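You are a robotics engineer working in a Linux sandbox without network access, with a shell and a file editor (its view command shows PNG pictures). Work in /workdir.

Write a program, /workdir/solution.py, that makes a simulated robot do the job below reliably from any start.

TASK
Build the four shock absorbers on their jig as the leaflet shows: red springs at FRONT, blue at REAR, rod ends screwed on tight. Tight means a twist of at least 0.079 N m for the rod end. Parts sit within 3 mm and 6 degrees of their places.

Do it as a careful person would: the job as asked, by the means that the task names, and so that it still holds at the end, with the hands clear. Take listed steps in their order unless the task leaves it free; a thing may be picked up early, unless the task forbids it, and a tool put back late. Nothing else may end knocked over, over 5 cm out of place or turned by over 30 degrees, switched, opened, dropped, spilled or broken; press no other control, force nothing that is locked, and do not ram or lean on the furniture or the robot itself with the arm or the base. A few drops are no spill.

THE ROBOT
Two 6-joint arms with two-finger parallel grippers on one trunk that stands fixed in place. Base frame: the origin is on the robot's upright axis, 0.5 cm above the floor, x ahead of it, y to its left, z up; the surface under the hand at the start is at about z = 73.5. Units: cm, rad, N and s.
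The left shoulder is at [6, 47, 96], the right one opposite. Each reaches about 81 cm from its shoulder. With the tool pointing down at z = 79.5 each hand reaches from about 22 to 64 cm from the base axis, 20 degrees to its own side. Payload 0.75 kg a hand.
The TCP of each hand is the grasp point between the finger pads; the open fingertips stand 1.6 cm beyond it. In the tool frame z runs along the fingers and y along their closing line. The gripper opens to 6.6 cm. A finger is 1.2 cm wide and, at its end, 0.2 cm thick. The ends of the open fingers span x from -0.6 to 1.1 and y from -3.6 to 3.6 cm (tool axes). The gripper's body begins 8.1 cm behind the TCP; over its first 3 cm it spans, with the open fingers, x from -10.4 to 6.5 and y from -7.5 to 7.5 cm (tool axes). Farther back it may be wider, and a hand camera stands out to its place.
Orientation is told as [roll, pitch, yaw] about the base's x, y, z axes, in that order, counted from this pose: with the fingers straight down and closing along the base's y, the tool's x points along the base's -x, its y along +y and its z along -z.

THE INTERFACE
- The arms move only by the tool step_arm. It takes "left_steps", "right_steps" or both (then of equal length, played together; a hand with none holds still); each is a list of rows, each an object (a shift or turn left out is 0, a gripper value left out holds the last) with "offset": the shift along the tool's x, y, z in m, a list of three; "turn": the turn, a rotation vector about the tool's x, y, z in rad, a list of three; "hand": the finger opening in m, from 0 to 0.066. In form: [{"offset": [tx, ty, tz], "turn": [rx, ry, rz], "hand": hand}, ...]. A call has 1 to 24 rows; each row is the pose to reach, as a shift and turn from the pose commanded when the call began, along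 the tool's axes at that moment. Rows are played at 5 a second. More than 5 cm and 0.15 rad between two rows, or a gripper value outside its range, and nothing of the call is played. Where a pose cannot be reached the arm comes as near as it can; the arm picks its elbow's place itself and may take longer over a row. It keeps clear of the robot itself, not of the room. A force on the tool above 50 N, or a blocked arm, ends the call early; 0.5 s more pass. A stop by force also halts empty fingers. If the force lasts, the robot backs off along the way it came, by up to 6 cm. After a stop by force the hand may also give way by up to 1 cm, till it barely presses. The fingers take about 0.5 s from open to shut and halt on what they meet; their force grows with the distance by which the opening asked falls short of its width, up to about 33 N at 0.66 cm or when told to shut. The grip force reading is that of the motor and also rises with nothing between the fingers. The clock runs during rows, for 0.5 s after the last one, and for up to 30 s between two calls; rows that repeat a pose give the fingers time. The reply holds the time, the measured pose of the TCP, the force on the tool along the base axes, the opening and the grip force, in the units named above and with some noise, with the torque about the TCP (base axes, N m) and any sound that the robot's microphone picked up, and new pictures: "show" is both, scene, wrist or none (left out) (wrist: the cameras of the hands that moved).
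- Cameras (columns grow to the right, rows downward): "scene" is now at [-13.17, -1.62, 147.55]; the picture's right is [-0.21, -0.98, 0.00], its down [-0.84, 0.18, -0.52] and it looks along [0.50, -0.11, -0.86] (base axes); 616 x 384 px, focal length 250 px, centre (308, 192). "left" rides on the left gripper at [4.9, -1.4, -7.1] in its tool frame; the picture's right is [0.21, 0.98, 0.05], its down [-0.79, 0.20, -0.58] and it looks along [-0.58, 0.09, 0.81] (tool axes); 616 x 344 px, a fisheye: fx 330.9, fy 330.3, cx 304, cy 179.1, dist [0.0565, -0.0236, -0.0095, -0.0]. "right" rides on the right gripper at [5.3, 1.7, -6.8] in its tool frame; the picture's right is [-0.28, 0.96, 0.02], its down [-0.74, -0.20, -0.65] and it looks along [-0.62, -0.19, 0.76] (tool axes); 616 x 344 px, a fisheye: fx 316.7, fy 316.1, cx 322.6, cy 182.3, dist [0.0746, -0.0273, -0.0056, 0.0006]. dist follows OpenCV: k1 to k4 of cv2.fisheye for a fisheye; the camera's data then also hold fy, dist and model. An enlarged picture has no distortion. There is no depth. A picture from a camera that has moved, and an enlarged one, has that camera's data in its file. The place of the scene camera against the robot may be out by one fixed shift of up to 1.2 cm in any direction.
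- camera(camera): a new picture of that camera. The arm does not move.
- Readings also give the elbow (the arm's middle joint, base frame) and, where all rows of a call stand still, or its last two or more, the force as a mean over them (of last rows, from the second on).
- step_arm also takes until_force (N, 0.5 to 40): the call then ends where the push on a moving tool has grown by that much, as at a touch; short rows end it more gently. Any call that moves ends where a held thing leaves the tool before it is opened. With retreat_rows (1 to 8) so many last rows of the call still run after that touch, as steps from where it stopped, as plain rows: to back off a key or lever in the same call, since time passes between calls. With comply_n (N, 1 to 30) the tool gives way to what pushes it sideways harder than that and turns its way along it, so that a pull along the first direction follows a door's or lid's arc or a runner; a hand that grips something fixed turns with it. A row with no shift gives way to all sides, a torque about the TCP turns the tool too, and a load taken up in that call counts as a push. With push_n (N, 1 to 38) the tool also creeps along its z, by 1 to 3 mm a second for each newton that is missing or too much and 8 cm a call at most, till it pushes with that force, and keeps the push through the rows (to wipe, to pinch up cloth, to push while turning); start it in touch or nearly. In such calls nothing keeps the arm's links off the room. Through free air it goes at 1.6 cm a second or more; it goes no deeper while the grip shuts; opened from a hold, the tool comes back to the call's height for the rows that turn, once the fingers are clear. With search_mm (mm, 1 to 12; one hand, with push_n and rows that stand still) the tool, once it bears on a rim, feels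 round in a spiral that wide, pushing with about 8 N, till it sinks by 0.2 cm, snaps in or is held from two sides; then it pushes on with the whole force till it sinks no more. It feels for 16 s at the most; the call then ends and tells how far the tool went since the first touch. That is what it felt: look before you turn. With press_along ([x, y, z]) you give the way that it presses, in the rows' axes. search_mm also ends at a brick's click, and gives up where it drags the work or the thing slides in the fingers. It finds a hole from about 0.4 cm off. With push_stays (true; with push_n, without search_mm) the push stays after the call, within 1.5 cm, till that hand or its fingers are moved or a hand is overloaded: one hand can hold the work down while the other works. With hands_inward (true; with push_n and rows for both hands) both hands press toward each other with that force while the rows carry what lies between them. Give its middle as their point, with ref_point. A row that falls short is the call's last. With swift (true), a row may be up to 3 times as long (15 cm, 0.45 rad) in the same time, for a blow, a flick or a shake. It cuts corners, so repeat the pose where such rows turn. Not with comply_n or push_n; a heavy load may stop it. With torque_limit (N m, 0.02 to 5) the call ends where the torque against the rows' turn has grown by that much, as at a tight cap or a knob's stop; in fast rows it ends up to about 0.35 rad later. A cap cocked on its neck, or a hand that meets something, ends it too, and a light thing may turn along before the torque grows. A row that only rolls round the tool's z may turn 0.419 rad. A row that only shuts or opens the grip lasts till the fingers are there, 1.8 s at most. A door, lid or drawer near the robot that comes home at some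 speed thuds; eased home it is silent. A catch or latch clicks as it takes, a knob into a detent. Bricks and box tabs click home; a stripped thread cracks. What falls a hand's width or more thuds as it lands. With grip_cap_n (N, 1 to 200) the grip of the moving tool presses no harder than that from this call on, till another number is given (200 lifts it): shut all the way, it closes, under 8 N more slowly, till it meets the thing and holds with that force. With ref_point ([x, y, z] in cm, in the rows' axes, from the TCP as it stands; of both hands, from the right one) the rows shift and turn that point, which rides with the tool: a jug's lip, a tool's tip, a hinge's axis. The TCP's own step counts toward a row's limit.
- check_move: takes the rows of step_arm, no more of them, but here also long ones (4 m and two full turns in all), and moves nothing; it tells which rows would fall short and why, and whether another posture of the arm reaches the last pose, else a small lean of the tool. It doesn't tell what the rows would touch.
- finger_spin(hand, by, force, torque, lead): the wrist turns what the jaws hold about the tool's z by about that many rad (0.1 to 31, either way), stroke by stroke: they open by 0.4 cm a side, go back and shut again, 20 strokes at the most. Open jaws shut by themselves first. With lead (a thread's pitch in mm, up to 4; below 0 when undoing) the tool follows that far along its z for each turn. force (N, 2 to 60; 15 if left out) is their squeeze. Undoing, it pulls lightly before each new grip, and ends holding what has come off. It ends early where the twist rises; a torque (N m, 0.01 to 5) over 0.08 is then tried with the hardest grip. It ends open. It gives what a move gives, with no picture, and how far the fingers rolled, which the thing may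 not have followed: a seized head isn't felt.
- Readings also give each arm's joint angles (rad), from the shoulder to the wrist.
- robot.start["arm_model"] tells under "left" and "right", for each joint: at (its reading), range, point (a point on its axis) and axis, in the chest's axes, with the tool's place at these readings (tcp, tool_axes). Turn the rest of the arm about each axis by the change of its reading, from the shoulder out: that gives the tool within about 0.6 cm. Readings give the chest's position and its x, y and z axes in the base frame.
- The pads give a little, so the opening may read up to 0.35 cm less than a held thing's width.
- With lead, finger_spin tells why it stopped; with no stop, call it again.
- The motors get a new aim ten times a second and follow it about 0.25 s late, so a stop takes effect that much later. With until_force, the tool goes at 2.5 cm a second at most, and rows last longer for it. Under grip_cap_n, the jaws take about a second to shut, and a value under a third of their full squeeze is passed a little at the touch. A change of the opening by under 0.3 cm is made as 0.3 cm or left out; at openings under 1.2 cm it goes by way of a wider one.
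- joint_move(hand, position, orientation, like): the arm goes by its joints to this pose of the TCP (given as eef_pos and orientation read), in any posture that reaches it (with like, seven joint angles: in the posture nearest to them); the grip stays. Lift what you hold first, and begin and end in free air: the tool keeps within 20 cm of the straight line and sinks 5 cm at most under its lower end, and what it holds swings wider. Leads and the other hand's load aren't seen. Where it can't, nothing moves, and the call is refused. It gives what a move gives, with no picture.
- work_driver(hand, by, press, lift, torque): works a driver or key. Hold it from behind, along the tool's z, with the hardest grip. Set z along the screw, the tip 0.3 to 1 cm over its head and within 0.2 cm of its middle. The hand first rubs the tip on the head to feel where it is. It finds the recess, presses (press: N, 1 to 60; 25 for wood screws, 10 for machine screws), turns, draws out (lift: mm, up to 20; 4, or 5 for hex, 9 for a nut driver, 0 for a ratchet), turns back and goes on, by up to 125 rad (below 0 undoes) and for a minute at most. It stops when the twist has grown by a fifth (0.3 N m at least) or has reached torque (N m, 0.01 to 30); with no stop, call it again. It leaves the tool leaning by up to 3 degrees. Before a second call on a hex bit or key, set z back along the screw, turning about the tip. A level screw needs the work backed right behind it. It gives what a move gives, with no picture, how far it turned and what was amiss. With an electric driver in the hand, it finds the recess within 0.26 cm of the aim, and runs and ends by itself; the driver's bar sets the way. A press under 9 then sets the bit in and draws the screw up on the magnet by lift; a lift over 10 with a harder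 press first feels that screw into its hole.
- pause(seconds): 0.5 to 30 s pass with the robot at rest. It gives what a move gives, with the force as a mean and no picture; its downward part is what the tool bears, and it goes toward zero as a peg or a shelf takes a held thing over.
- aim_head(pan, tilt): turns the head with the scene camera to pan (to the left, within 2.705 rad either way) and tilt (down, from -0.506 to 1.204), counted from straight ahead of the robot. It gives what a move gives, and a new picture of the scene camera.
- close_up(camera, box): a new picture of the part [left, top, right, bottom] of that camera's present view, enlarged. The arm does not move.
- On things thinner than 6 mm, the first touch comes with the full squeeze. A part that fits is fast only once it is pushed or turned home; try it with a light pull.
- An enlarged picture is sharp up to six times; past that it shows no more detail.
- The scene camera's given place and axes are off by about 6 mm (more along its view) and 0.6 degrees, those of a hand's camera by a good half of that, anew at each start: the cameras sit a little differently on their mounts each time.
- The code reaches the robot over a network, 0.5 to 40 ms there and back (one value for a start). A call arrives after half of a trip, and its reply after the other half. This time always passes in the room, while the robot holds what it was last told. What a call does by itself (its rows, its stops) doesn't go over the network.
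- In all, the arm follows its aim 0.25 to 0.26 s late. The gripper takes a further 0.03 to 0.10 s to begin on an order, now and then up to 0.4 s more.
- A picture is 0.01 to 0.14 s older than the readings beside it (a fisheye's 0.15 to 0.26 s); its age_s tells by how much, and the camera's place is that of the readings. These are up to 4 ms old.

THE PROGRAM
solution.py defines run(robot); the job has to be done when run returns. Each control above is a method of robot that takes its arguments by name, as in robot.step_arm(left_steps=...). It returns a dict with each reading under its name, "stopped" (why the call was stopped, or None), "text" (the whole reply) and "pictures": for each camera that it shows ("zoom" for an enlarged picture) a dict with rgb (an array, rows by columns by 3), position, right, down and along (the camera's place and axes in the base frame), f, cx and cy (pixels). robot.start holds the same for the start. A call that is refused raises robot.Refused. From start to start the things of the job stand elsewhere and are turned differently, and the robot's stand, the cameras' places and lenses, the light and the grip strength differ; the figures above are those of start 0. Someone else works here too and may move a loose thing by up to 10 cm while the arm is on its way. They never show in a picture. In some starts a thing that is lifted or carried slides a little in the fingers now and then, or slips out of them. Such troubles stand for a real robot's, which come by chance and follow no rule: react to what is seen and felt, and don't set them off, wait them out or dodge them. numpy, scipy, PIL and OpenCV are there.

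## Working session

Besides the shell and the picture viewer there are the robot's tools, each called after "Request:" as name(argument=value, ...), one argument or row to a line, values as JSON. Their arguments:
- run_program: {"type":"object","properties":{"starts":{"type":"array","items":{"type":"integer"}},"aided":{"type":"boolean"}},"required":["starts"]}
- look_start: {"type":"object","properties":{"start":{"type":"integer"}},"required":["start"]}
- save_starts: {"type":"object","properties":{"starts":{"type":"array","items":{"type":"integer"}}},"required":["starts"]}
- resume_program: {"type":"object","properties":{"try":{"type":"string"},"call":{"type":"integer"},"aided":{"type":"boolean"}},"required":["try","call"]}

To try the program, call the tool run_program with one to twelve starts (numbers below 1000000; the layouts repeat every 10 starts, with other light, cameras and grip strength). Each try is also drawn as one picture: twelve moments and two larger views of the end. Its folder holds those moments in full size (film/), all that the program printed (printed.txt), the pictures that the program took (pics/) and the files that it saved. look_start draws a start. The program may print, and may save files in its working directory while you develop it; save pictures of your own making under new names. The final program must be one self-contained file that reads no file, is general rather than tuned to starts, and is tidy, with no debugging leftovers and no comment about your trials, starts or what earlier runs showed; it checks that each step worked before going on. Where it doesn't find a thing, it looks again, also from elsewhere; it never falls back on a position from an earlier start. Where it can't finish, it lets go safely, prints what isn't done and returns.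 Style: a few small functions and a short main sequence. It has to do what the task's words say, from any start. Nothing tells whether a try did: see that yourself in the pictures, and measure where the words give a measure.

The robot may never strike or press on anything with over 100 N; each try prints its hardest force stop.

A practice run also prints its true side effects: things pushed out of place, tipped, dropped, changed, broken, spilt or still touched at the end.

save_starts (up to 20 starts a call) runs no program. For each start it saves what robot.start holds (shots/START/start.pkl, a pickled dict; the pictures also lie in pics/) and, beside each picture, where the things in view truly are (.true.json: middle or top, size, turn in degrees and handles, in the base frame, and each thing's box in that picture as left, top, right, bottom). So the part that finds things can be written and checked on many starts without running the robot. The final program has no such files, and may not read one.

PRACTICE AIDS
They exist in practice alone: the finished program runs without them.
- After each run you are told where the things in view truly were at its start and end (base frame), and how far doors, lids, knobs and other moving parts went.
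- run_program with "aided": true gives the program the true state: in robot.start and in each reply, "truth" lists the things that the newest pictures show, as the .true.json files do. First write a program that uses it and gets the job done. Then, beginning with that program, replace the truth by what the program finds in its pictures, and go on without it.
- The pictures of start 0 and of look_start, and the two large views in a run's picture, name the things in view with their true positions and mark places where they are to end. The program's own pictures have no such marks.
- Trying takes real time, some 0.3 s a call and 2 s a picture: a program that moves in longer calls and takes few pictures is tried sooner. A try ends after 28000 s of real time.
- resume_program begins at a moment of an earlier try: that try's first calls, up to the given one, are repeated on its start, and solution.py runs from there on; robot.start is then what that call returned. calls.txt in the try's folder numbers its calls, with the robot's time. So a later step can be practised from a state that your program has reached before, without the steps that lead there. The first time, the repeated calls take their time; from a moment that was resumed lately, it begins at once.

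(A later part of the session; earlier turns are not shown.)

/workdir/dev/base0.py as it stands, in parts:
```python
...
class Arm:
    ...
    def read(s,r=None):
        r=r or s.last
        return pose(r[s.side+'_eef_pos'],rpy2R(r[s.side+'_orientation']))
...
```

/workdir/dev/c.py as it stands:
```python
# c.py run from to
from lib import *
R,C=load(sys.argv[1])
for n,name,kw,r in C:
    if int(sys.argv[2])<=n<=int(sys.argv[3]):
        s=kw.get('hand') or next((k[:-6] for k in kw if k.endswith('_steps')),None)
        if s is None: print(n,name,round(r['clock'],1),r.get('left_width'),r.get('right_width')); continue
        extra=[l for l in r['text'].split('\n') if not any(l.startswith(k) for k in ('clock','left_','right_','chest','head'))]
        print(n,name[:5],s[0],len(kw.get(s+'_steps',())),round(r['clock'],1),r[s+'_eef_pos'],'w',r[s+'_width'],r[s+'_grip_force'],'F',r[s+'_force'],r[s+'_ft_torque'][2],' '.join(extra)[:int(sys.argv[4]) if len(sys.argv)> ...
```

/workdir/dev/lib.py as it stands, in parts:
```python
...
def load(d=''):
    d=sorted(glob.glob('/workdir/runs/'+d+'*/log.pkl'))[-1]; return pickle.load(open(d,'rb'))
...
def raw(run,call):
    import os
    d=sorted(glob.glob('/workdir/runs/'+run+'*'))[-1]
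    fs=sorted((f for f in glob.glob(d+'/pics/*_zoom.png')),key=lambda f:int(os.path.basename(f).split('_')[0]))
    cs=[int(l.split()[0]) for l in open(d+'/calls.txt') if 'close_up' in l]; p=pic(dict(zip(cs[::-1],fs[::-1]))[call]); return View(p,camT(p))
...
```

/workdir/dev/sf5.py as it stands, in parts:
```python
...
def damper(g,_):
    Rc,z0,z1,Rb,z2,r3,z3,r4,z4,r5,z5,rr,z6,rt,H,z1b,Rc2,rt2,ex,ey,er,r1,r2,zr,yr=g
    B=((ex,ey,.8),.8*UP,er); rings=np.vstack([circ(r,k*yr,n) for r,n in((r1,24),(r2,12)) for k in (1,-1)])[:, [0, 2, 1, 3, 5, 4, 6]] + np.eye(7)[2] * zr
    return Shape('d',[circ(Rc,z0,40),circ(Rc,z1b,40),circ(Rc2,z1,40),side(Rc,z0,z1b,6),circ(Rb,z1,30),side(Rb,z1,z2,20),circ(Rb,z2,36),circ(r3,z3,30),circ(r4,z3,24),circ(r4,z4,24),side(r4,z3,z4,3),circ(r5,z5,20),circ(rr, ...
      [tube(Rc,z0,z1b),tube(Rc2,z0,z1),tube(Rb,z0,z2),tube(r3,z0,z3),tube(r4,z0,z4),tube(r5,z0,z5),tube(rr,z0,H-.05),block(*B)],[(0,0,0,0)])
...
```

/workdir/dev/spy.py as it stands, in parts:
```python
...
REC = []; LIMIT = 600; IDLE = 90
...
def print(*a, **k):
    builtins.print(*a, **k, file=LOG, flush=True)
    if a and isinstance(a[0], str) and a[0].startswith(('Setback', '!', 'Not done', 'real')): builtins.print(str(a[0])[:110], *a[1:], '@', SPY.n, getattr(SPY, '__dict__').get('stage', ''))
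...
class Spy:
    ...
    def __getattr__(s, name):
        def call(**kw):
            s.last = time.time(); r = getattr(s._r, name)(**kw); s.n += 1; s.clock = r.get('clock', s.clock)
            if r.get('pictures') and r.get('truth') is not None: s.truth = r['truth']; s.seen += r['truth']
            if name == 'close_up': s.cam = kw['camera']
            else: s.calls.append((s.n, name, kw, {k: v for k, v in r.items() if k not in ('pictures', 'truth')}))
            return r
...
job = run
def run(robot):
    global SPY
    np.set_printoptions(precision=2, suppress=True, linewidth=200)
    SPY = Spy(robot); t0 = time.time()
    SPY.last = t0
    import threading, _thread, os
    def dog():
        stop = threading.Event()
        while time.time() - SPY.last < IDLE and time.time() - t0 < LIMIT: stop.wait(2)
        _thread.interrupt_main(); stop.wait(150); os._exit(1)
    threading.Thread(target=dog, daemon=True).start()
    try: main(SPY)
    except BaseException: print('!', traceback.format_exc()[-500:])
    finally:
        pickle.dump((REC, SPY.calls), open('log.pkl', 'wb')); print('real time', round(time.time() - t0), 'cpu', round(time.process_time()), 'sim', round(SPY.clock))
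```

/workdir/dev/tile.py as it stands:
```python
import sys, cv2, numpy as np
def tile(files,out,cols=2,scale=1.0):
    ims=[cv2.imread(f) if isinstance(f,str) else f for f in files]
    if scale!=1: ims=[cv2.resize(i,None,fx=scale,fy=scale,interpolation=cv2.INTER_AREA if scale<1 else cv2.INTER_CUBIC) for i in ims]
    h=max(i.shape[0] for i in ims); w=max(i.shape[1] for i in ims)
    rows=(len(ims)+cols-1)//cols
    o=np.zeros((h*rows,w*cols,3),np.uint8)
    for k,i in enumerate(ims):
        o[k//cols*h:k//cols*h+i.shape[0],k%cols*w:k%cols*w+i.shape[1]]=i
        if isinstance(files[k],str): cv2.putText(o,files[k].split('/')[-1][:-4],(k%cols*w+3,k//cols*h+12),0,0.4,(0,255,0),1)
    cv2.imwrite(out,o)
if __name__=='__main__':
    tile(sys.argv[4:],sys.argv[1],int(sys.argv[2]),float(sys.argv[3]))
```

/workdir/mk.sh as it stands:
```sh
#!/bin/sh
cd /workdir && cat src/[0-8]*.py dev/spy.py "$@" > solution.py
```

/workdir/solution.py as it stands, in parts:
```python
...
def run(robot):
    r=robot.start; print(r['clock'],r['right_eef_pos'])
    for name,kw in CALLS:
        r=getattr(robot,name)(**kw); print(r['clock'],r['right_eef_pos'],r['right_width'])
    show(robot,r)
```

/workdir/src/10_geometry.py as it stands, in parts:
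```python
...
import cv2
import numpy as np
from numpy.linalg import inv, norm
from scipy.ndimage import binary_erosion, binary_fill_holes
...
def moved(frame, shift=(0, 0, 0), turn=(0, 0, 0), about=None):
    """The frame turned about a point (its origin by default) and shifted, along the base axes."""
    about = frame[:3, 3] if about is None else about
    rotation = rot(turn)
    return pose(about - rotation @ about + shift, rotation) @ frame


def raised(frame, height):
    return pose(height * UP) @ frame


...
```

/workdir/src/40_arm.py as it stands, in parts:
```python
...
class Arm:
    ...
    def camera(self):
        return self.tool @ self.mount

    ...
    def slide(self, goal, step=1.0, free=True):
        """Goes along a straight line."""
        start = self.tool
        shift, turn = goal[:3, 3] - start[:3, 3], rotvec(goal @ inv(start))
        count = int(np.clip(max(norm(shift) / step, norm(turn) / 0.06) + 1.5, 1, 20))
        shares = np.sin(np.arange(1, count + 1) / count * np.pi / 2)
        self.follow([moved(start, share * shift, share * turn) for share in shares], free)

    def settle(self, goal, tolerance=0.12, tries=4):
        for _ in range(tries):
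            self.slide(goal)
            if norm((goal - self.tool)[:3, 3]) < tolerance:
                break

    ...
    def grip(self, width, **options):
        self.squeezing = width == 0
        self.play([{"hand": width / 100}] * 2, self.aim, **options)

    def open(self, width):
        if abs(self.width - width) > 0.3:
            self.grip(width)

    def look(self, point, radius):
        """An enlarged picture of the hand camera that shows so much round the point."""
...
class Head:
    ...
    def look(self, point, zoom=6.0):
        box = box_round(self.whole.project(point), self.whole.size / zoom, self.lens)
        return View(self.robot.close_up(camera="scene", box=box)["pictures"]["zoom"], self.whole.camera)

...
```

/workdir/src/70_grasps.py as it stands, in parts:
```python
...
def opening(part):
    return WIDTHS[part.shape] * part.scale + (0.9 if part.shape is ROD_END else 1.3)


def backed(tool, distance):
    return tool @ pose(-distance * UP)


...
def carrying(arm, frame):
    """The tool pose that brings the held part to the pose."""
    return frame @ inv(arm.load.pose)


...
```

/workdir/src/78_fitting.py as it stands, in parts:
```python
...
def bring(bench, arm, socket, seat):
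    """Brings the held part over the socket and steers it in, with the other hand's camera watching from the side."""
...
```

```bash
cd /workdir/dev; python3 c.py 036_start41 305 322 200; echo; python3 c.py 036_start44 352 366 200
```

```text
305 step_ r 4 369.4 [53.07, -3.16, 89.67] w 2.66 32.7 F [2.4, 2.8, 4.1] -0.11 right joints allow a turn about the tool's z of: [2.269, -3.665]
308 step_ r 4 371.1 [52.98, -2.93, 88.49] w 2.66 33.3 F [3.4, 2.2, 4.9] -0.12 right joints allow a turn about the tool's z of: [2.269, -3.665]
309 step_ r 6 372.8 [53.01, -2.83, 85.09] w 2.66 32.6 F [0.6, 1.4, 3.4] -0.12 right joints allow a turn about the tool's z of: [2.269, -3.665]
312 step_ r 8 375.3 [53.19, -2.78, 84.64] w 2.66 32.9 F [0.0, 0.7, 8.4] -0.08 right joints allow a turn about the tool's z of: [2.269, -3.665]
313 step_ r 22 380.2 [53.04, -2.9, 83.79] w 2.66 32.8 F [5.8, 7.5, -5.2] 0.16 right joints allow a turn about the tool's z of: [2.269, -3.665]
316 step_ r 10 383.1 [52.94, -2.91, 80.33] w 2.66 33.3 F [-7.9, -8.5, 4.3] -0.09 right joints allow a turn about the tool's z of: [2.269, -3.84]
317 step_ r 2 384.2 [53.05, -2.88, 80.35] w 4.06 0.2 F [-4.2, -5.2, 3.6] -0.1 right joints allow a turn about the tool's z of: [2.269, -3.84]
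318 step_ r 6 386.0 [51.0, -3.44, 83.66] w 4.06 0.0 F [12.4, 14.5, -4.1] 0.09 right joints allow a turn about the tool's z of: [2.269, -3.84]
320 pause 387.6 6.59 4.06
321 pause 388.6 6.59 4.06
322 joint l 0 390.5 [57.29, 62.01, 100.76] w 6.59 0.0 F [13.0, 2.1, -1.7] -0.21 

352 step_ r 4 453.7 [49.13, -2.03, 89.21] w 2.94 33.0 F [1.3, 1.9, 4.2] -0.13 right joints allow a turn about the tool's z of: [1.745, -4.189]
353 step_ r 7 455.7 [49.12, -2.08, 85.08] w 2.94 32.8 F [1.9, 2.5, 3.3] -0.13 right joints allow a turn about the tool's z of: [1.745, -4.189]
356 step_ r 7 458.0 [49.18, -2.01, 84.55] w 2.92 33.4 F [1.9, 3.2, 8.2] -0.16 right joints allow a turn about the tool's z of: [1.745, -4.189]
357 step_ r 22 462.9 [49.11, -2.21, 84.1] w 2.92 32.5 F [9.9, 13.6, -5.3] -0.15 right joints allow a turn about the tool's z of: [1.745, -4.189]
360 step_ r 11 466.1 [48.94, -2.24, 79.88] w 2.92 33.5 F [-9.8, -12.9, 3.6] -0.11 right joints allow a turn about the tool's z of: [1.745, -4.363]
361 step_ r 2 467.7 [48.94, -2.24, 79.88] w 4.32 0.1 F [0.5, 1.7, 0.3] -0.03 right joints allow a turn about the tool's z of: [1.745, -4.363]
362 step_ r 6 469.4 [46.73, -2.14, 83.37] w 4.32 0.0 F [11.4, 15.4, -5.2] 0.2 right joints allow a turn about the tool's z of: [1.745, -4.363]
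364 pause 471.1 6.59 4.32
365 pause 472.2 6.59 4.32
366 joint l 0 474.3 [22.35, 66.96, 103.89] w 6.59 0.0 F [6.7, 7.4, 2.4] -0.02 
```

```bash
cd /workdir; python3 - <<'EOF'
s=open('solution.py').read()
s="import numpy as np\n"+s
s=s.replace("r=getattr(robot,name)(**kw); print(r['clock'],r['right_eef_pos'],r['right_width'])","r=getattr(robot,name)(**kw); print(r['clock'],r['right_eef_pos'],r['right_width'])")
open('solution.py','w').write(s)
EOF
tail -8 solution.py | cut -c1-200
```

```text
def show(robot,r):
    t=robot.camera(camera='left')['truth']
    print(r['clock'],r['right_eef_pos'],r['right_width'],[{k:v for k,v in x.items() if k not in ('box','size')} for x in t if 'collar' in x['name']][:4])
def run(robot):
    r=robot.start; print(r['clock'],r['right_eef_pos'])
    for name,kw in CALLS:
        r=getattr(robot,name)(**kw); print(r['clock'],r['right_eef_pos'],r['right_width'])
    show(robot,r)
```

Request:
resume_program(
  try="036_start41",
  call=316,
  aided=true,
)

```text
start 41: the program ran to its end; ended at 384 s after 3 calls; force stops 0; side effects: the hand isn't clear of sk damper3; picture: runs/039_start41/film.png
truly, at the start (base frame, cm): damper middle [36.8, 17.1, 80.7], turned -158.0 degrees; preload collar middle [64.7, 6.8, 75.3], turned 127.0 degrees; red coil spring middle [56.0, 15.3, 77.7], turned -48.0 degrees; yellow spring cup middle [63.9, -39.0, 75.4], turned 142.0 degrees; damper middle [43.0, 17.9, 80.7], turned -122.0 degrees; preload collar middle [66.4, -24.6, 75.3], turned 149.0 degrees; red coil spring middle [62.2, 1.8, 77.7], turned -42.0 degrees; yellow spring cup middle [56.8, -37.3, 75.4], turned -12.0 degrees; damper middle [37.6, 10.9, 80.7], turned -22.0 degrees; preload collar middle [52.6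, -41.0, 75.3], turned -19.0 degrees; blue coil spring middle [50.9, 28.7, 77.7], turned -145.0 degrees; yellow spring cup middle [72.1, -21.2, 75.4], turned -157.0 degrees; damper middle [43.8, 11.7, 80.7], turned 143.0 degrees; preload collar middle [65.0, -7.9, 75.3], turned -88.0 degrees; blue coil spring middle [52.3, 24.6, 77.7], turned -109.0 degrees; yellow spring cup middle [42.5, -10.2, 75.4], turned -178.0 degrees
truly, at the end (base frame, cm): damper middle [53.9, -17.0, 80.9], turned -88.0 degrees; preload collar middle [64.7, 6.8, 75.3], turned 127.0 degrees; red coil spring middle [56.0, 15.3, 77.7], turned -48.0 degrees; yellow spring cup middle [63.9, -39.0, 75.4], turned 142.0 degrees; damper middle [53.3, 3.6, 80.9], turned -88.0 degrees; preload collar middle [66.4, -24.6, 75.3], turned 149.0 degrees; red coil spring middle [62.2, 1.8, 77.7], turned -42.0 degrees; damper middle [53.7, -10.1, 80.9], turned -89.0 degrees; preload collar middle [53.4, -3.4, 78.3], turned 29.0 degrees; blue coil spring middle [50.9, 28.7, 77.7], turned -145.0 degrees; yellow spring cup middle [72.1, -21.2, 75.4], turned -157.0 degrees; damper middle [53.4, -3.3, 80.9], turned 92.0 degrees; preload collar middle [34.3, -0.3, 75.3], turned -59.0 degrees; blue coil spring middle [52.3, 24.6, 77.7], turned -109.0 degrees; yellow spring cup middle [42.5, -10.2, 75.4], turned -178.0 degrees; rod end middle [50.8, -22.2, 75.3], turned 88.0 degrees
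381.0 [52.96, -2.87, 80.37]
382.1 [53.11, -2.81, 80.47] 4.06
383.8 [50.97, -3.45, 83.59] 4.06
383.8 [50.97, -3.45, 83.59] 4.06 [{'name': 'preload collar', 'centre': [64.7, 6.8, 75.3], 'yaw': 127.0, 'tilt': 0, 'foot_top_z': [74.8, 75.7]}, {'name': 'preload collar', 'centre': [66.4, -24.6, 75.3], 'yaw': 149.0, 'tilt': 0, 'foot_top_z': [74.8, 75.7]}, {'name': 'preload collar', 'centre': [53.4, -3.4, 78.3], 'yaw': 29.0, 'tilt': 0, 'foot_top_z': [77.9, 78.7]}, {'name': 'preload collar', 'centre': [34.3, -0.3, 75.3], 'yaw': -59.0, 'tilt': 0, 'foot_top_z': [74.8, 75.7]}]
```

```bash
cd /workdir/dev; cat c.py; cat lib.py | head -60; python3 - <<'EOF'
import pickle,numpy as np,glob
np.set_printoptions(precision=2,suppress=True,linewidth=200)
for run in ['032_start0','032_start3','032_start42','032_start45','036_start41','036_start42','036_start44','036_start47']:
    try: R,C=pickle.load(open(f'../runs/{run}/log.pkl','rb'))
    except Exception as e: print(run,e); continue
    marks=[(r['call'],r['name']) for r in R if r['tag']=='mark']
    for (n,name),(n2,_) in zip(marks,marks[1:]):
        if not name.startswith('ready collar'): continue
        cs=[c for c in C if n<c[0]<=n2]
        for a,b,c in zip(cs,cs[1:],cs[2:]):
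            if b[1]=='step_arm':
                side='left' if 'left_steps' in b[2] else 'right'
                rows=b[2][side+'_steps']
                if 'hand' in rows[0] and a[3][side+'_grip_force']>10:
                    g=lambda x,k: np.array(x[3][side+'_'+k])
                    print(run,name,b[0],side[0],'dt %.1f'%(b[3]['clock']-a[3]['clock']),'dp',g(b,'eef_pos')-g(a,'eef_pos'),'F',g(a,'force'),g(b,'force'),g(c,'force'))
EOF
```

```text
# c.py run from to
from lib import *
R,C=load(sys.argv[1])
for n,name,kw,r in C:
    if int(sys.argv[2])<=n<=int(sys.argv[3]):
        s=kw.get('hand') or next((k[:-6] for k in kw if k.endswith('_steps')),None)
        if s is None: print(n,name,round(r['clock'],1),r.get('left_width'),r.get('right_width')); continue
        extra=[l for l in r['text'].split('\n') if not any(l.startswith(k) for k in ('clock','left_','right_','chest','head'))]
        print(n,name[:5],s[0],len(kw.get(s+'_steps',())),round(r['clock'],1),r[s+'_eef_pos'],'w',r[s+'_width'],r[s+'_grip_force'],'F',r[s+'_force'],r[s+'_ft_torque'][2],' '.join(extra)[:int(sys.argv[4]) if len(sys.argv)>4 else 60])
import glob,sys,pickle,time
for f in sorted(glob.glob('/workdir/src/[0-8]*.py')): exec(compile(open(f).read(),f,'exec'))
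from tile import tile
np.set_printoptions(precision=3,suppress=True,linewidth=200)
def camT(p): return pose(p['position'],Rotation.from_matrix(np.c_[p['right'],p['down'],p['along']]).as_matrix())
def draw(v,things,others=(),gain=1.4,crop=None,k=1,col=(0,255,0)):
    im=np.clip(v.rgb[:,:,::-1]*gain,0,255).astype(np.uint8).copy()
    U=np.vstack([v.project(v.outline(t,[o for o in others if o is not t])[0]) for t in things]) if things else np.zeros((0,2))
    if crop and len(U):
        c=np.clip((U.min(0)+U.max(0))/2,crop/2,v.size-crop/2); o=(c-crop/2).astype(int); im=im[o[1]:o[1]+crop,o[0]:o[0]+crop]; U=U-o
    if k!=1: im=cv2.resize(im,None,fx=k,fy=k,interpolation=cv2.INTER_CUBIC if k>1 else cv2.INTER_AREA); U=(U+.5)*k-.5
    im=im.copy()
    for u in U:
        if 0<=u[0]<im.shape[1]-1 and 0<=u[1]<im.shape[0]-1: im[int(u[1]+.5),int(u[0]+.5)]=col
    return im
def outline_all(v,thing):
    edges = thing.shape.edges
    points = apply(thing.pose, edges[:, :3] * thing.scale)
    tangents, radius = edges[:, 3:6] @ thing.pose[:3, :3].T, edges[:, 6:] * thing.scale
    toward = v.camera[:3, 3] - points
    toward -= tangents * np.sum(toward * tangents, 1, keepdims=True)
    ratio = np.clip(radius / norm(toward, axis=1, keepdims=True), -1, 1)
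    points += radius * (np.cross(tangents, unit(toward)) * np.sqrt(1 - ratio ** 2) + unit(toward) * ratio)
    return points,tangents
def shapefit(build,g,free,obs,widths=(6,4,2.5,1.5,1,1),extra=None,sig=None,gsig=0.3):
    """obs: list of dict(v,T,s,arg,others)"""
    g=np.array(g,float); free=list(free); nf=len(free); g0=g.copy()
    for w in widths:
        A=[];b=[]
        for i,o in enumerate(obs):
            v=o['v']; t=Thing(build(g,o.get('arg')),o['T'],o['s']); P,Tn=outline_all(v,t)
            keep=v.shows(v.project(P))&~v.hidden(P,[t,*o.get('others',())]); P=P[keep]; N=v.normals(P,Tn[keep]); U=v.project(P)
            off,st=v.crossings(U,N,int(3*w)+1); m=st*np.exp(-.5*(off/w)**2); j=m.argmax(1); k=np.arange(len(j)); d=off[k,j]; wt=np.sqrt(m[k,j]/(1+(d/(0.4*w))**2))/(0.4*w)
            sl=np.array([np.sum((v.project(P+1e-3*a)-U)*N,1) for a in np.eye(3)]).T/1e-3
            J=np.zeros((len(P),nf+6*len(obs))); J[:,nf+6*i:nf+6*i+6]=np.c_[sl,np.cross(P-o['T'][:3,3],sl)]
            for c,f in enumerate(free):
                g2=g.copy(); g2[f]+=1e-4; P2=outline_all(v,Thing(build(g2,o.get('arg')),o['T'],o['s']))[0][keep]; J[:,c]=np.sum((P2-P)*sl,1)/1e-4
            A.append(J*wt[:,None]); b.append(d*wt); o['q']=m[k,j].mean(); o['res']=np.median(abs(d[m[k,j]>.3]))
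            Z=np.zeros((6,J.shape[1])); Z[:,nf+6*i:nf+6*i+6]=np.diag(1/np.array(sig or [1,1,1,.1,.1,.1])); A.append(Z); b.append(np.zeros(6))
        Z=np.zeros((nf,J.shape[1])); Z[:,:nf]=np.eye(nf)/gsig; A.append(Z); b.append((g0-g)[free]/gsig)
        x=np.linalg.lstsq(np.vstack(A),np.concatenate(b),rcond=None)[0]; g[free]+=x[:nf]
        for i,o in enumerate(obs): o['T']=moved(o['T'],x[nf+6*i:nf+6*i+3],x[nf+6*i+3:nf+6*i+6])
    return g
def load(d=''):
    d=sorted(glob.glob('/workdir/runs/'+d+'*/log.pkl'))[-1]; return pickle.load(open(d,'rb'))
def unpack(p): return View(dict(p,rgb=cv2.imdecode(p['png'],1)),p['camera'].copy())
def gm(v,g=.7): return np.clip(255*(v.rgb[:,:,::-1]/255.)**g,0,255).astype(np.uint8)

SH={s.name:s for s in list(globals().values()) if isinstance(s,Shape)}
def ut(p): return p and Thing(SH[p[0]] if isinstance(p[0],str) else fingers_shape(p[0]),p[1].copy(),p[2])
def show(recs,out='a.png',cols=5,size=400,gain=1.4,key='found',dots=True):
    ims=[]
    for r in recs:
        v=unpack(r['view']); th=[ut(r[key])] if key in r and dots else []
        im=draw(v,th,[ut(o) for o in r.get('others',())],gain=gain,k=size/v.size.max())
        if r.get('cam',r.get('side'))!='scene': im=im[::-1,::-1].copy()
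        cv2.putText(im,'%d %s %.2f'%(r['call'],r.get('cam',r.get('side',''))[:1],r.get('share',0)),(3,14),0,.5,(255,0,255),1); ims.append(im)
    tile(ims,out,cols)
def pan(s):
    p=pickle.load(open('/workdir/dev/pans.pkl','rb'))[s]; return View(dict(p,rgb=cv2.imread(f'/workdir/dev/pan{s}.png')[:,:,::-1].copy()),p['camera'].copy()),p['truth']
032_start0 ready collar 1 441 r dt 1.2 dp [ 0.03 -0.06 -0.14] F [1.6 3.8 3.5] [2.8 3.8 4. ] [12.1 15.  -4.9]
032_start0 ready collar 2 475 r dt 1.1 dp [ 0.    0.01 -0.03] F [2.2 3.  4.2] [2.8 3.4 3.7] [ 9.5 11.7 -4.7]
032_start0 ready collar 0 508 r dt 1.1 dp [-0.02 -0.01 -0.04] F [-5.  -9.1  4. ] [-11.  -19.4   4.7] [12.1 22.1 -7.3]
032_start0 ready collar 3 544 r dt 1.1 dp [ 0.09 -0.03  0.03] F [0.9 1.1 4.7] [2.3 0.5 5. ] [10.1  8.  -7.1]
032_start3 [Errno 2] No such file or directory: '../runs/032_start3/log.pkl'
032_start45 ready collar 1 431 r dt 1.1 dp [-0.04 -0.06 -0.23] F [2.  3.1 3.5] [-0.4 -0.8  2.3] [12.1 14.1 -4.4]
032_start45 ready collar 2 466 r dt 1.1 dp [0.06 0.03 0.04] F [-8.8 -8.9  2.3] [-5.4 -4.2  2.7] [11.4 11.7 -5.4]
032_start45 ready collar 0 500 r dt 1.1 dp [-0.01  0.03 -0.01] F [-13.3 -21.6   5. ] [ -8.3 -12.4   4.5] [10.6 18.2 -4.4]
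032_start45 ready collar 3 531 r dt 1.1 dp [-0.01  0.01 -0.01] F [3.  1.  4.7] [ 0.5 -0.5  2.3] [10.6  6.8 -5.3]
036_start41 ready collar 1 317 r dt 1.1 dp [0.11 0.03 0.02] F [-7.9 -8.5  4.3] [-4.2 -5.2  3.6] [12.4 14.5 -4.1]
036_start41 ready collar 2 681 r dt 1.1 dp [ 0.03  0.01 -0.06] F [1.3 0.7 3.9] [1.2 1.9 4. ] [11.6 10.3 -5.7]
036_start41 ready collar 0 733 l dt 1.5 dp [-0.02 -0.01 -0.11] F [ 0.5 -1.5  4.5] [ 1.4 -2.1  4.1] [ 14.5 -13.4  -3.9]
036_start41 ready collar 3 781 r dt 1.1 dp [-0.07  0.09 -0.04] F [2.4 0.4 4.7] [-3.1 -1.2  2.1] [11.9  7.4 -6. ]
036_start42 ready collar 1 349 r dt 1.6 dp [-0.01 -0.05 -0.02] F [2.4 3.4 3.9] [-5.7 -8.6 -0.1] [10.2 13.3 -5.8]
036_start42 ready collar 2 378 r dt 1.9 dp [0. 0. 0.] F [2.4 3.4 4.1] [-1.6 -1.2 -0.2] [10.7  9.7 -6.2]
036_start42 ready collar 0 414 r dt 1.9 dp [0. 0. 0.] F [-1.4 -2.6  4.3] [1.4 2.8 0.8] [11.4 17.3 -5.8]
036_start42 ready collar 3 447 r dt 2.0 dp [-0.08 -0.11 -0.08] F [-4.5 -3.7  4.5] [-2.6 -2.2  0. ] [10.4  5.9 -8. ]
036_start44 ready collar 1 361 r dt 1.6 dp [0. 0. 0.] F [ -9.8 -12.9   3.6] [0.5 1.7 0.3] [11.4 15.4 -5.2]
036_start44 ready collar 2 506 r dt 1.2 dp [0.   0.1  0.05] F [ -9.2 -12.    2.5] [-10.2 -12.5   2.6] [11.9 13.  -5.2]
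036_start44 ready collar 0 554 r dt 1.5 dp [0.   0.03 0.05] F [-3.3 -3.3  3.9] [ 0.4  0.7 -0.1] [13.6 12.8 -5.8]
036_start44 ready collar 3 601 r dt 1.6 dp [-0.02 -0.1  -0.02] F [0.8 0.8 4. ] [-4.6 -3.3 -1.1] [ 9.7  6.7 -5.7]
036_start47 ready collar 1 269 r dt 1.1 dp [-0.02  0.02 -0.04] F [-3.3 -3.2  5.3] [-8.  -6.   2.1] [10.4  6.  -7. ]
036_start47 ready collar 2 302 r dt 0.9 dp [-0.05  0.03 -0.08] F [1.7 2.2 4.7] [2.9 1.6 3.4] [10.8  5.1 -6. ]
036_start47 ready collar 0 337 r dt 1.2 dp [0.02 0.07 0.07] F [-1.2 -0.8  3.2] [2.6 3.6 4.1] [11.2 12.1 -5.6]
036_start47 ready collar 3 370 r dt 1.2 dp [ 0.   -0.02 -0.02] F [-1.6 -0.4  4.2] [-5.6 -0.3  3.7] [11.3  2.6 -6.7]
```

```bash
cd /workdir/dev; cat p.py; sed -n 536,547p ../runs/032_start3/calls.txt | cut -c1-250; python3 - <<'EOF'
from lib import *
ims=[]
for run,calls in (('036_start41',(314,315,319)),('036_start44',(358,359,363))):
    for c in calls:
        im=raw(run,c); im=cv2.resize(im,(500,500)); ims.append(im)
tile(ims,'a.png',3)
EOF
```

```text
# p.py run calls [size]: raw pictures by call number
import sys,glob,cv2,numpy as np,json,os
from tile import tile
d=sorted(glob.glob('/workdir/runs/'+sys.argv[1]+'*'))[-1]; size=int(sys.argv[3]) if len(sys.argv)>3 else 330; ims=[]
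fs=sorted((f for f in glob.glob(d+'/pics/*_zoom.png')),key=lambda f:int(os.path.basename(f).split('_')[0]))
cs=[int(l.split()[0]) for l in open(d+'/calls.txt') if 'close_up' in l]; F=dict(zip(cs[::-1],fs[::-1]))
for c in eval(sys.argv[2]):
    if c in F:
        f=F[c]; im=cv2.imread(f); k=size/max(im.shape[:2]); im=cv2.resize((255*(im/255.)**.7).astype(np.uint8),None,fx=k,fy=k,interpolation=cv2.INTER_AREA)
        if json.load(open(f[:-4]+'.json'))['down'][2]>0: im=im[::-1,::-1].copy()
        cv2.putText(im,str(c),(3,14),0,.5,(255,0,255),1); ims.append(im)
tile(ims,'a.png',min(len(ims),1700//size))
536 651.0 s close_up
537 651.1 s close_up
538 653.2 s step_arm
539 653.2 s close_up
540 653.4 s close_up
541 656.1 s step_arm
542 658.1 s step_arm
543 659.8 s step_arm
544 659.8 s close_up
545 661.4 s pause
546 662.4 s pause
547 664.3 s step_armTraceback (most recent call last):
  File "<stdin>", line 5, in <module>
cv2.error: OpenCV(4.12.0) :-1: error: (-5:Bad argument) in function 'resize'
> Overload resolution failed:
>  - src is not a numpy array, neither a scalar
>  - Expected Ptr<cv::UMat> for argument 'src'
```

View /workdir/dev/a.png

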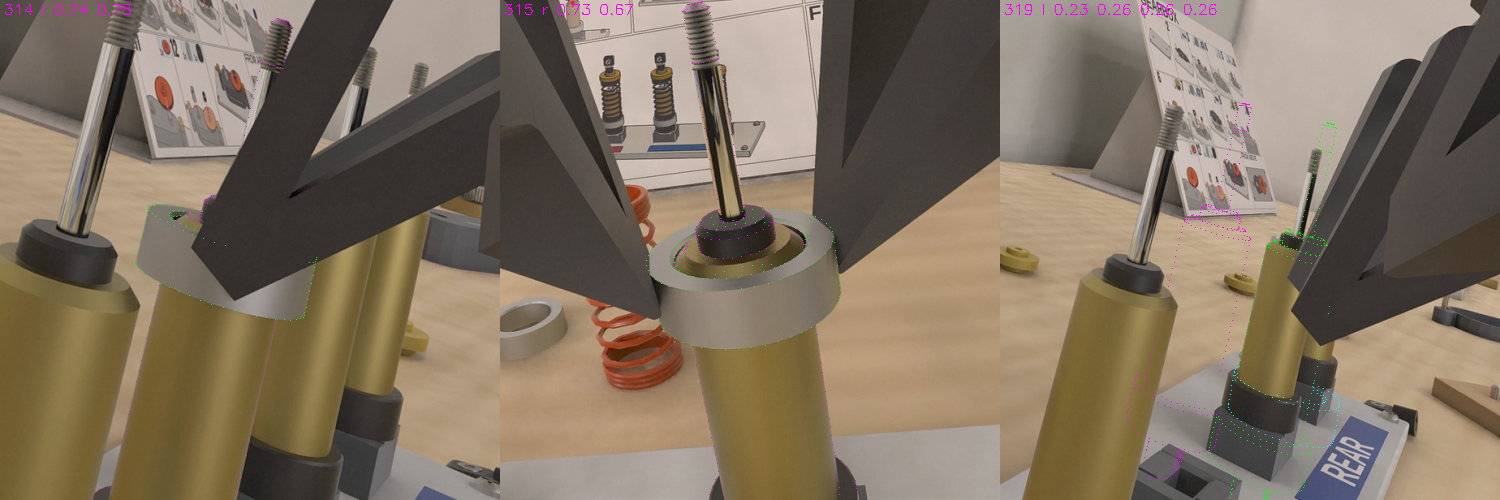

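```bash
cd /workdir/dev; python3 - <<'EOF'
s=open('spy.py').read()
s=s.replace("s.truth = r['truth']; s.seen += r['truth']","s.truth = r['truth']; s.seen.append((s.n, s.clock, [{k: v for k, v in t.items() if k != 'box'} for t in r['truth']]))")
s=s.replace("pickle.dump((REC, SPY.calls), open('log.pkl', 'wb'));","pickle.dump((REC, SPY.calls), open('log.pkl', 'wb')); pickle.dump(SPY.seen, open('seen.pkl', 'wb'));")
open('spy.py','w').write(s)
EOF
cat > m7.py <<'EOF'
LIMIT=1300; IDLE=200
STEPS = STEPS[:8]
def leave(arm, part, distance=4):
    arm.load = None
    arm.grip(opening(part))
    other = 'left' if arm.side == 'right' else 'right'
    if part.shape is COLLAR: arm.robot.camera(camera=other)
    arm.slide(backed(arm.tool, distance), 1.5)
    if part.shape is COLLAR: arm.robot.camera(camera='scene')
_check = check_seat
def check_seat(bench, camera, socket, rise=0.0):
    try: _check(bench, camera, socket, rise)
    except Setback:
        print('! not seated', SPY.n)
        for _ in range(5):
            SPY.camera(camera='scene'); SPY.pause(seconds=0.5)
        raise SystemExit
def main(robot):
    job(robot); print('! done')
EOF
cd ..; ./mk.sh dev/m7.py
```

```text
(no output)
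```

Request:
run_program(
  starts=[41,44,3,51],
  aided=true,
)

```text
start 41: the program ran to its end; ended at 649 s after 523 calls; force stops 0; side effects: none; picture: runs/040_start41/film.png
truly, at the start (base frame, cm): damper middle [36.8, 17.1, 80.7], turned -158.0 degrees; preload collar middle [64.7, 6.8, 75.3], turned 127.0 degrees; red coil spring middle [56.0, 15.3, 77.7], turned -48.0 degrees; yellow spring cup middle [63.9, -39.0, 75.4], turned 142.0 degrees; damper middle [43.0, 17.9, 80.7], turned -122.0 degrees; preload collar middle [66.4, -24.6, 75.3], turned 149.0 degrees; red coil spring middle [62.2, 1.8, 77.7], turned -42.0 degrees; yellow spring cup middle [56.8, -37.3, 75.4], turned -12.0 degrees; damper middle [37.6, 10.9, 80.7], turned -22.0 degrees; preload collar middle [52.6, -41.0, 75.3], turned -19.0 degrees; blue coil spring middle [50.9, 28.7, 77.7], turned -145.0 degrees; yellow spring cup middle [72.1, -21.2, 75.4], turned -157.0 degrees; damper middle [43.8, 11.7, 80.7], turned 143.0 degrees; preload collar middle [65.0, -7.9, 75.3], turned -88.0 degrees; blue coil spring middle [52.3, 24.6, 77.7], turned -109.0 degrees; yellow spring cup middle [42.5, -10.2, 75.4], turned -178.0 degrees
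truly, at the end (base frame, cm): damper middle [53.6, -10.2, 80.9], turned -88.0 degrees; preload collar middle [53.8, -17.0, 78.3], turned 40.0 degrees; red coil spring middle [56.0, 15.3, 77.7], turned -48.0 degrees; yellow spring cup middle [63.9, -39.0, 75.4], turned 142.0 degrees; damper middle [53.2, 3.6, 80.9], turned -88.0 degrees; preload collar middle [53.4, -3.3, 78.3], turned 136.0 degrees; red coil spring middle [62.2, 1.8, 77.7], turned -42.0 degrees; yellow spring cup middle [56.8, -37.3, 75.4], turned -12.0 degrees; damper middle [53.4, -3.3, 80.9], turned 92.0 degrees; preload collar middle [53.6, -10.2, 78.3], turned -167.0 degrees; blue coil spring middle [50.9, 28.7, 77.7], turned -145.0 degrees; yellow spring cup middle [72.1, -21.2, 75.4], turned -157.0 degrees; damper middle [53.8, -17.0, 80.9], turned 92.0 degrees; preload collar middle [53.2, 3.6, 78.3], turned -71.0 degrees; blue coil spring middle [52.3, 24.6, 77.7], turned -109.0 degrees; yellow spring cup middle [42.5, -10.2, 75.4], turned -178.0 degrees
! done @ 513 ready collar 3
real time 615 cpu 152 sim 648 @ 513 ready collar 3

start 44: the program ran to its end; ended at 760 s after 587 calls; force stops 1, the hardest at 50 N; side effects: none; picture: runs/040_start44/film.png
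truly, at the start (base frame, cm): damper middle [46.4, 26.2, 81.0], turned -148.0 degrees; preload collar middle [42.4, -47.5, 75.0], turned -163.0 degrees; red coil spring middle [60.0, -0.5, 77.7], turned 88.0 degrees; yellow spring cup middle [41.5, -10.1, 75.2], turned -71.0 degrees; damper middle [53.1, 24.4, 81.0], turned 30.0 degrees; preload collar middle [67.4, -32.4, 75.0], turned 88.0 degrees; red coil spring middle [67.6, 9.9, 77.7], turned -71.0 degrees; yellow spring cup middle [58.8, -9.1, 75.2], turned 66.0 degrees; damper middle [44.6, 19.6, 81.0], turned -49.0 degrees; preload collar middle [64.0, -23.0, 75.0], turned -86.0 degrees; blue coil spring middle [53.6, 33.4, 77.7], turned 132.0 degrees; yellow spring cup middle [52.9, -45.7, 75.2], turned 170.0 degrees; damper middle [51.3, 17.8, 81.0], turned -15.0 degrees; preload collar middle [31.0, -29.6, 75.0], turned 132.0 degrees; blue coil spring middle [59.6, 5.1, 77.7], turned -71.0 degrees; yellow spring cup middle [57.0, -34.8, 75.2], turned -15.0 degrees
truly, at the end (base frame, cm): damper middle [49.4, -9.6, 81.2], turned -92.0 degrees; preload collar middle [49.1, -17.2, 78.3], turned 124.0 degrees; red coil spring middle [34.0, 0.5, 77.7], turned 87.0 degrees; yellow spring cup middle [41.5, -10.1, 75.2], turned -71.0 degrees; damper middle [49.6, -2.2, 81.2], turned 88.0 degrees; preload collar middle [49.6, -2.1, 78.3], turned 26.0 degrees; red coil spring middle [67.6, 9.9, 77.7], turned -71.0 degrees; yellow spring cup middle [29.9, -3.6, 75.2], turned 66.0 degrees; damper middle [49.1, -17.2, 81.2], turned -92.0 degrees; preload collar middle [49.4, -9.7, 78.3], turned -87.0 degrees; blue coil spring middle [53.6, 33.4, 77.7], turned 132.0 degrees; yellow spring cup middle [52.9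, -45.7, 75.2], turned 170.0 degrees; damper middle [49.9, 5.3, 81.2], turned 88.0 degrees; preload collar middle [49.9, 5.4, 78.3], turned -3.0 degrees; blue coil spring middle [59.6, 5.1, 77.7], turned -71.0 degrees; yellow spring cup middle [57.0, -34.8, 75.2], turned -15.0 degrees
Setback: the right arm cannot reach that far @ 213 ready damper 2
Setback: the right arm cannot reach that far @ 234 ready damper 2
Setback: the right arm cannot reach that far @ 294 ready damper 2
Setback: the right arm was stopped: stopped (right hand): the force on the tool passed its limit at 50 N (the  @ 297 ready damper 2
! done @ 578 ready collar 3
real time 717 cpu 177 sim 760 @ 578 ready collar 3

start 3: the program ran to its end; ended at 556 s after 459 calls; force stops 0; side effects: none; picture: runs/040_start3/film.png
truly, at the start (base frame, cm): damper middle [35.1, 21.8, 79.7], turned 126.0 degrees; preload collar middle [36.0, -1.6, 74.5], turned -165.0 degrees; red coil spring middle [63.6, 25.4, 76.8], turned -84.0 degrees; yellow spring cup middle [42.9, -22.1, 74.6], turned 166.0 degrees; damper middle [41.1, 22.1, 79.7], turned -24.0 degrees; preload collar middle [59.7, -14.4, 74.5], turned -46.0 degrees; red coil spring middle [53.3, 10.3, 76.8], turned -111.0 degrees; yellow spring cup middle [43.5, -46.3, 74.6], turned -37.0 degrees; damper middle [35.5, 15.8, 79.7], turned 122.0 degrees; preload collar middle [31.1, -10.7, 74.5], turned -107.0 degrees; blue coil spring middle [61.9, 5.0, 76.8], turned 48.0 degrees; yellow spring cup middle [63.7, -23.1, 74.6], turned 131.0 degrees; damper middle [41.5, 16.1, 79.7], turned 158.0 degrees; preload collar middle [65.4, -11.2, 74.5], turned 126.0 degrees; blue coil spring middle [53.3, 19.6, 76.8], turned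 -92.0 degrees; yellow spring cup middle [40.4, -9.1, 74.6], turned -82.0 degrees
truly, at the end (base frame, cm): damper middle [46.9, -12.4, 79.9], turned 89.0 degrees; preload collar middle [47.5, 7.4, 77.4], turned 133.0 degrees; red coil spring middle [63.6, 25.4, 76.8], turned -84.0 degrees; yellow spring cup middle [42.9, -22.1, 74.6], turned 166.0 degrees; damper middle [47.3, 0.8, 79.9], turned 89.0 degrees; preload collar middle [47.2, -5.8, 77.4], turned -47.0 degrees; red coil spring middle [53.3, 10.3, 76.8], turned -111.0 degrees; yellow spring cup middle [43.5, -46.3, 74.6], turned -37.0 degrees; damper middle [47.1, -5.8, 79.9], turned 89.0 degrees; preload collar middle [47.3, 0.9, 77.4], turned -92.0 degrees; blue coil spring middle [61.9, 5.0, 76.8], turned 48.0 degrees; yellow spring cup middle [63.7, -23.1, 74.6], turned 131.0 degrees; damper middle [47.5, 7.3, 79.9], turned 89.0 degrees; preload collar middle [46.9, -12.3, 77.4], turned 155.0 degrees; blue coil spring middle [53.3, 19.6, 76.8], turned -92.0 degrees; yellow spring cup middle [40.4, -9.1, 74.6], turned -82.0 degrees
! done @ 459 ready collar 3
real time 551 cpu 146 sim 556 @ 459 ready collar 3

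start 51: the program ran to its end; ended at 601 s after 511 calls; force stops 0; side effects: none; picture: runs/040_start51/film.png
truly, at the start (base frame, cm): damper middle [36.8, 17.1, 80.7], turned -158.0 degrees; preload collar middle [64.7, 6.8, 75.3], turned 127.0 degrees; red coil spring middle [56.0, 15.3, 77.7], turned -48.0 degrees; yellow spring cup middle [63.9, -39.0, 75.4], turned 142.0 degrees; damper middle [43.0, 17.9, 80.7], turned -122.0 degrees; preload collar middle [66.4, -24.6, 75.3], turned 149.0 degrees; red coil spring middle [62.2, 1.8, 77.7], turned -42.0 degrees; yellow spring cup middle [56.8, -37.3, 75.4], turned -12.0 degrees; damper middle [37.6, 10.9, 80.7], turned -22.0 degrees; preload collar middle [52.6, -41.0, 75.3], turned -19.0 degrees; blue coil spring middle [50.9, 28.7, 77.7], turned -145.0 degrees; yellow spring cup middle [72.1, -21.2, 75.4], turned -157.0 degrees; damper middle [43.8, 11.7, 80.7], turned 143.0 degrees; preload collar middle [65.0, -7.9, 75.3], turned -88.0 degrees; blue coil spring middle [52.3, 24.6, 77.7], turned -109.0 degrees; yellow spring cup middle [42.5, -10.2, 75.4], turned -178.0 degrees
truly, at the end (base frame, cm): damper middle [53.9, -17.1, 80.9], turned -88.0 degrees; preload collar middle [53.9, -17.1, 78.3], turned 39.0 degrees; red coil spring middle [56.0, 15.3, 77.7], turned -48.0 degrees; yellow spring cup middle [63.9, -39.0, 75.4], turned 142.0 degrees; damper middle [53.2, 3.6, 80.9], turned -88.0 degrees; preload collar middle [53.4, -3.4, 78.3], turned 152.0 degrees; red coil spring middle [62.2, 1.8, 77.7], turned -42.0 degrees; yellow spring cup middle [56.8, -37.3, 75.4], turned -12.0 degrees; damper middle [53.4, -3.3, 80.9], turned 92.0 degrees; preload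 collar middle [53.6, -10.2, 78.3], turned -2.0 degrees; blue coil spring middle [50.9, 28.7, 77.7], turned -145.0 degrees; yellow spring cup middle [72.1, -21.2, 75.4], turned -157.0 degrees; damper middle [53.6, -10.2, 80.9], turned 92.0 degrees; preload collar middle [53.2, 3.6, 78.3], turned -71.0 degrees; blue coil spring middle [52.3, 24.6, 77.7], turned -109.0 degrees; yellow spring cup middle [42.5, -10.2, 75.4], turned -178.0 degrees
! done @ 501 ready collar 3
real time 579 cpu 138 sim 601 @ 501 ready collar 3
```

```bash
cd /workdir/dev; cat > m7.py <<'EOF'
LIMIT=1900; IDLE=200
STEPS = STEPS[:8]
rng = np.random.default_rng(1)
def fit(bench, arm, socket, seat, slide, _fit=fit):
    if seat.shape is not COLLAR: return _fit(bench, arm, socket, seat, slide)
    other = bench.other(arm); damper = bench.stacks[socket][0]
    mouth = bring(bench, arm, socket, seat)
    home = carrying(arm, raised(mouth, (SEAT_HEIGHTS[COLLAR] - MOUTH_HEIGHTS[COLLAR]) * bench.scale))
    arm.load = None; bench.stacks[socket].append(seat)
    def gone(stage, k):
        other.look(damper.middle, 7)
        near = [t for t in SPY.truth if norm((t['centre'] - damper.middle)[:2]) < 2]
        print(k, stage, (arm.tool - home)[:3, 3], arm.reply[arm.side + '_force'], [(t['name'][:4], t['centre'], t.get('tilt')) for t in near], SPY.n)
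        if any(t['name'] == 'damper' for t in near): return False
        print('! gone', socket, k, stage)
        for _ in range(4):
            SPY.camera(camera='scene'); print(SPY.clock, [(t['name'][:4], t['centre'], t.get('tilt'), t['yaw']) for t in SPY.truth if t['name'] in ('damper', 'preload collar')])
        return True
    for k in range(12 if slide < 1 else 1):
        side = np.r_[rng.normal(0, .1, 2), 0] * (k > 0)
        if k:
            arm.settle(raised(home, -.05), .1, 2); arm.grip(0); arm.slide(raised(home, 4), 1, free=False)
        arm.slide(moved(raised(home, slide - .2), side), .5, free=False)
        if gone('down', k): break
        arm.grip(opening(seat))
        if gone('open', k): break
        arm.slide(backed(arm.tool, 4), 1.5)
        if gone('back', k): break
    else: return print('! fine', socket, k)
    arm.grip(opening(seat)); arm.slide(backed(arm.tool, 3), 1.5)
def main(robot):
    job(robot); print('! done')
EOF
cd ..; ./mk.sh dev/m7.py
```

```text
(no output)
```

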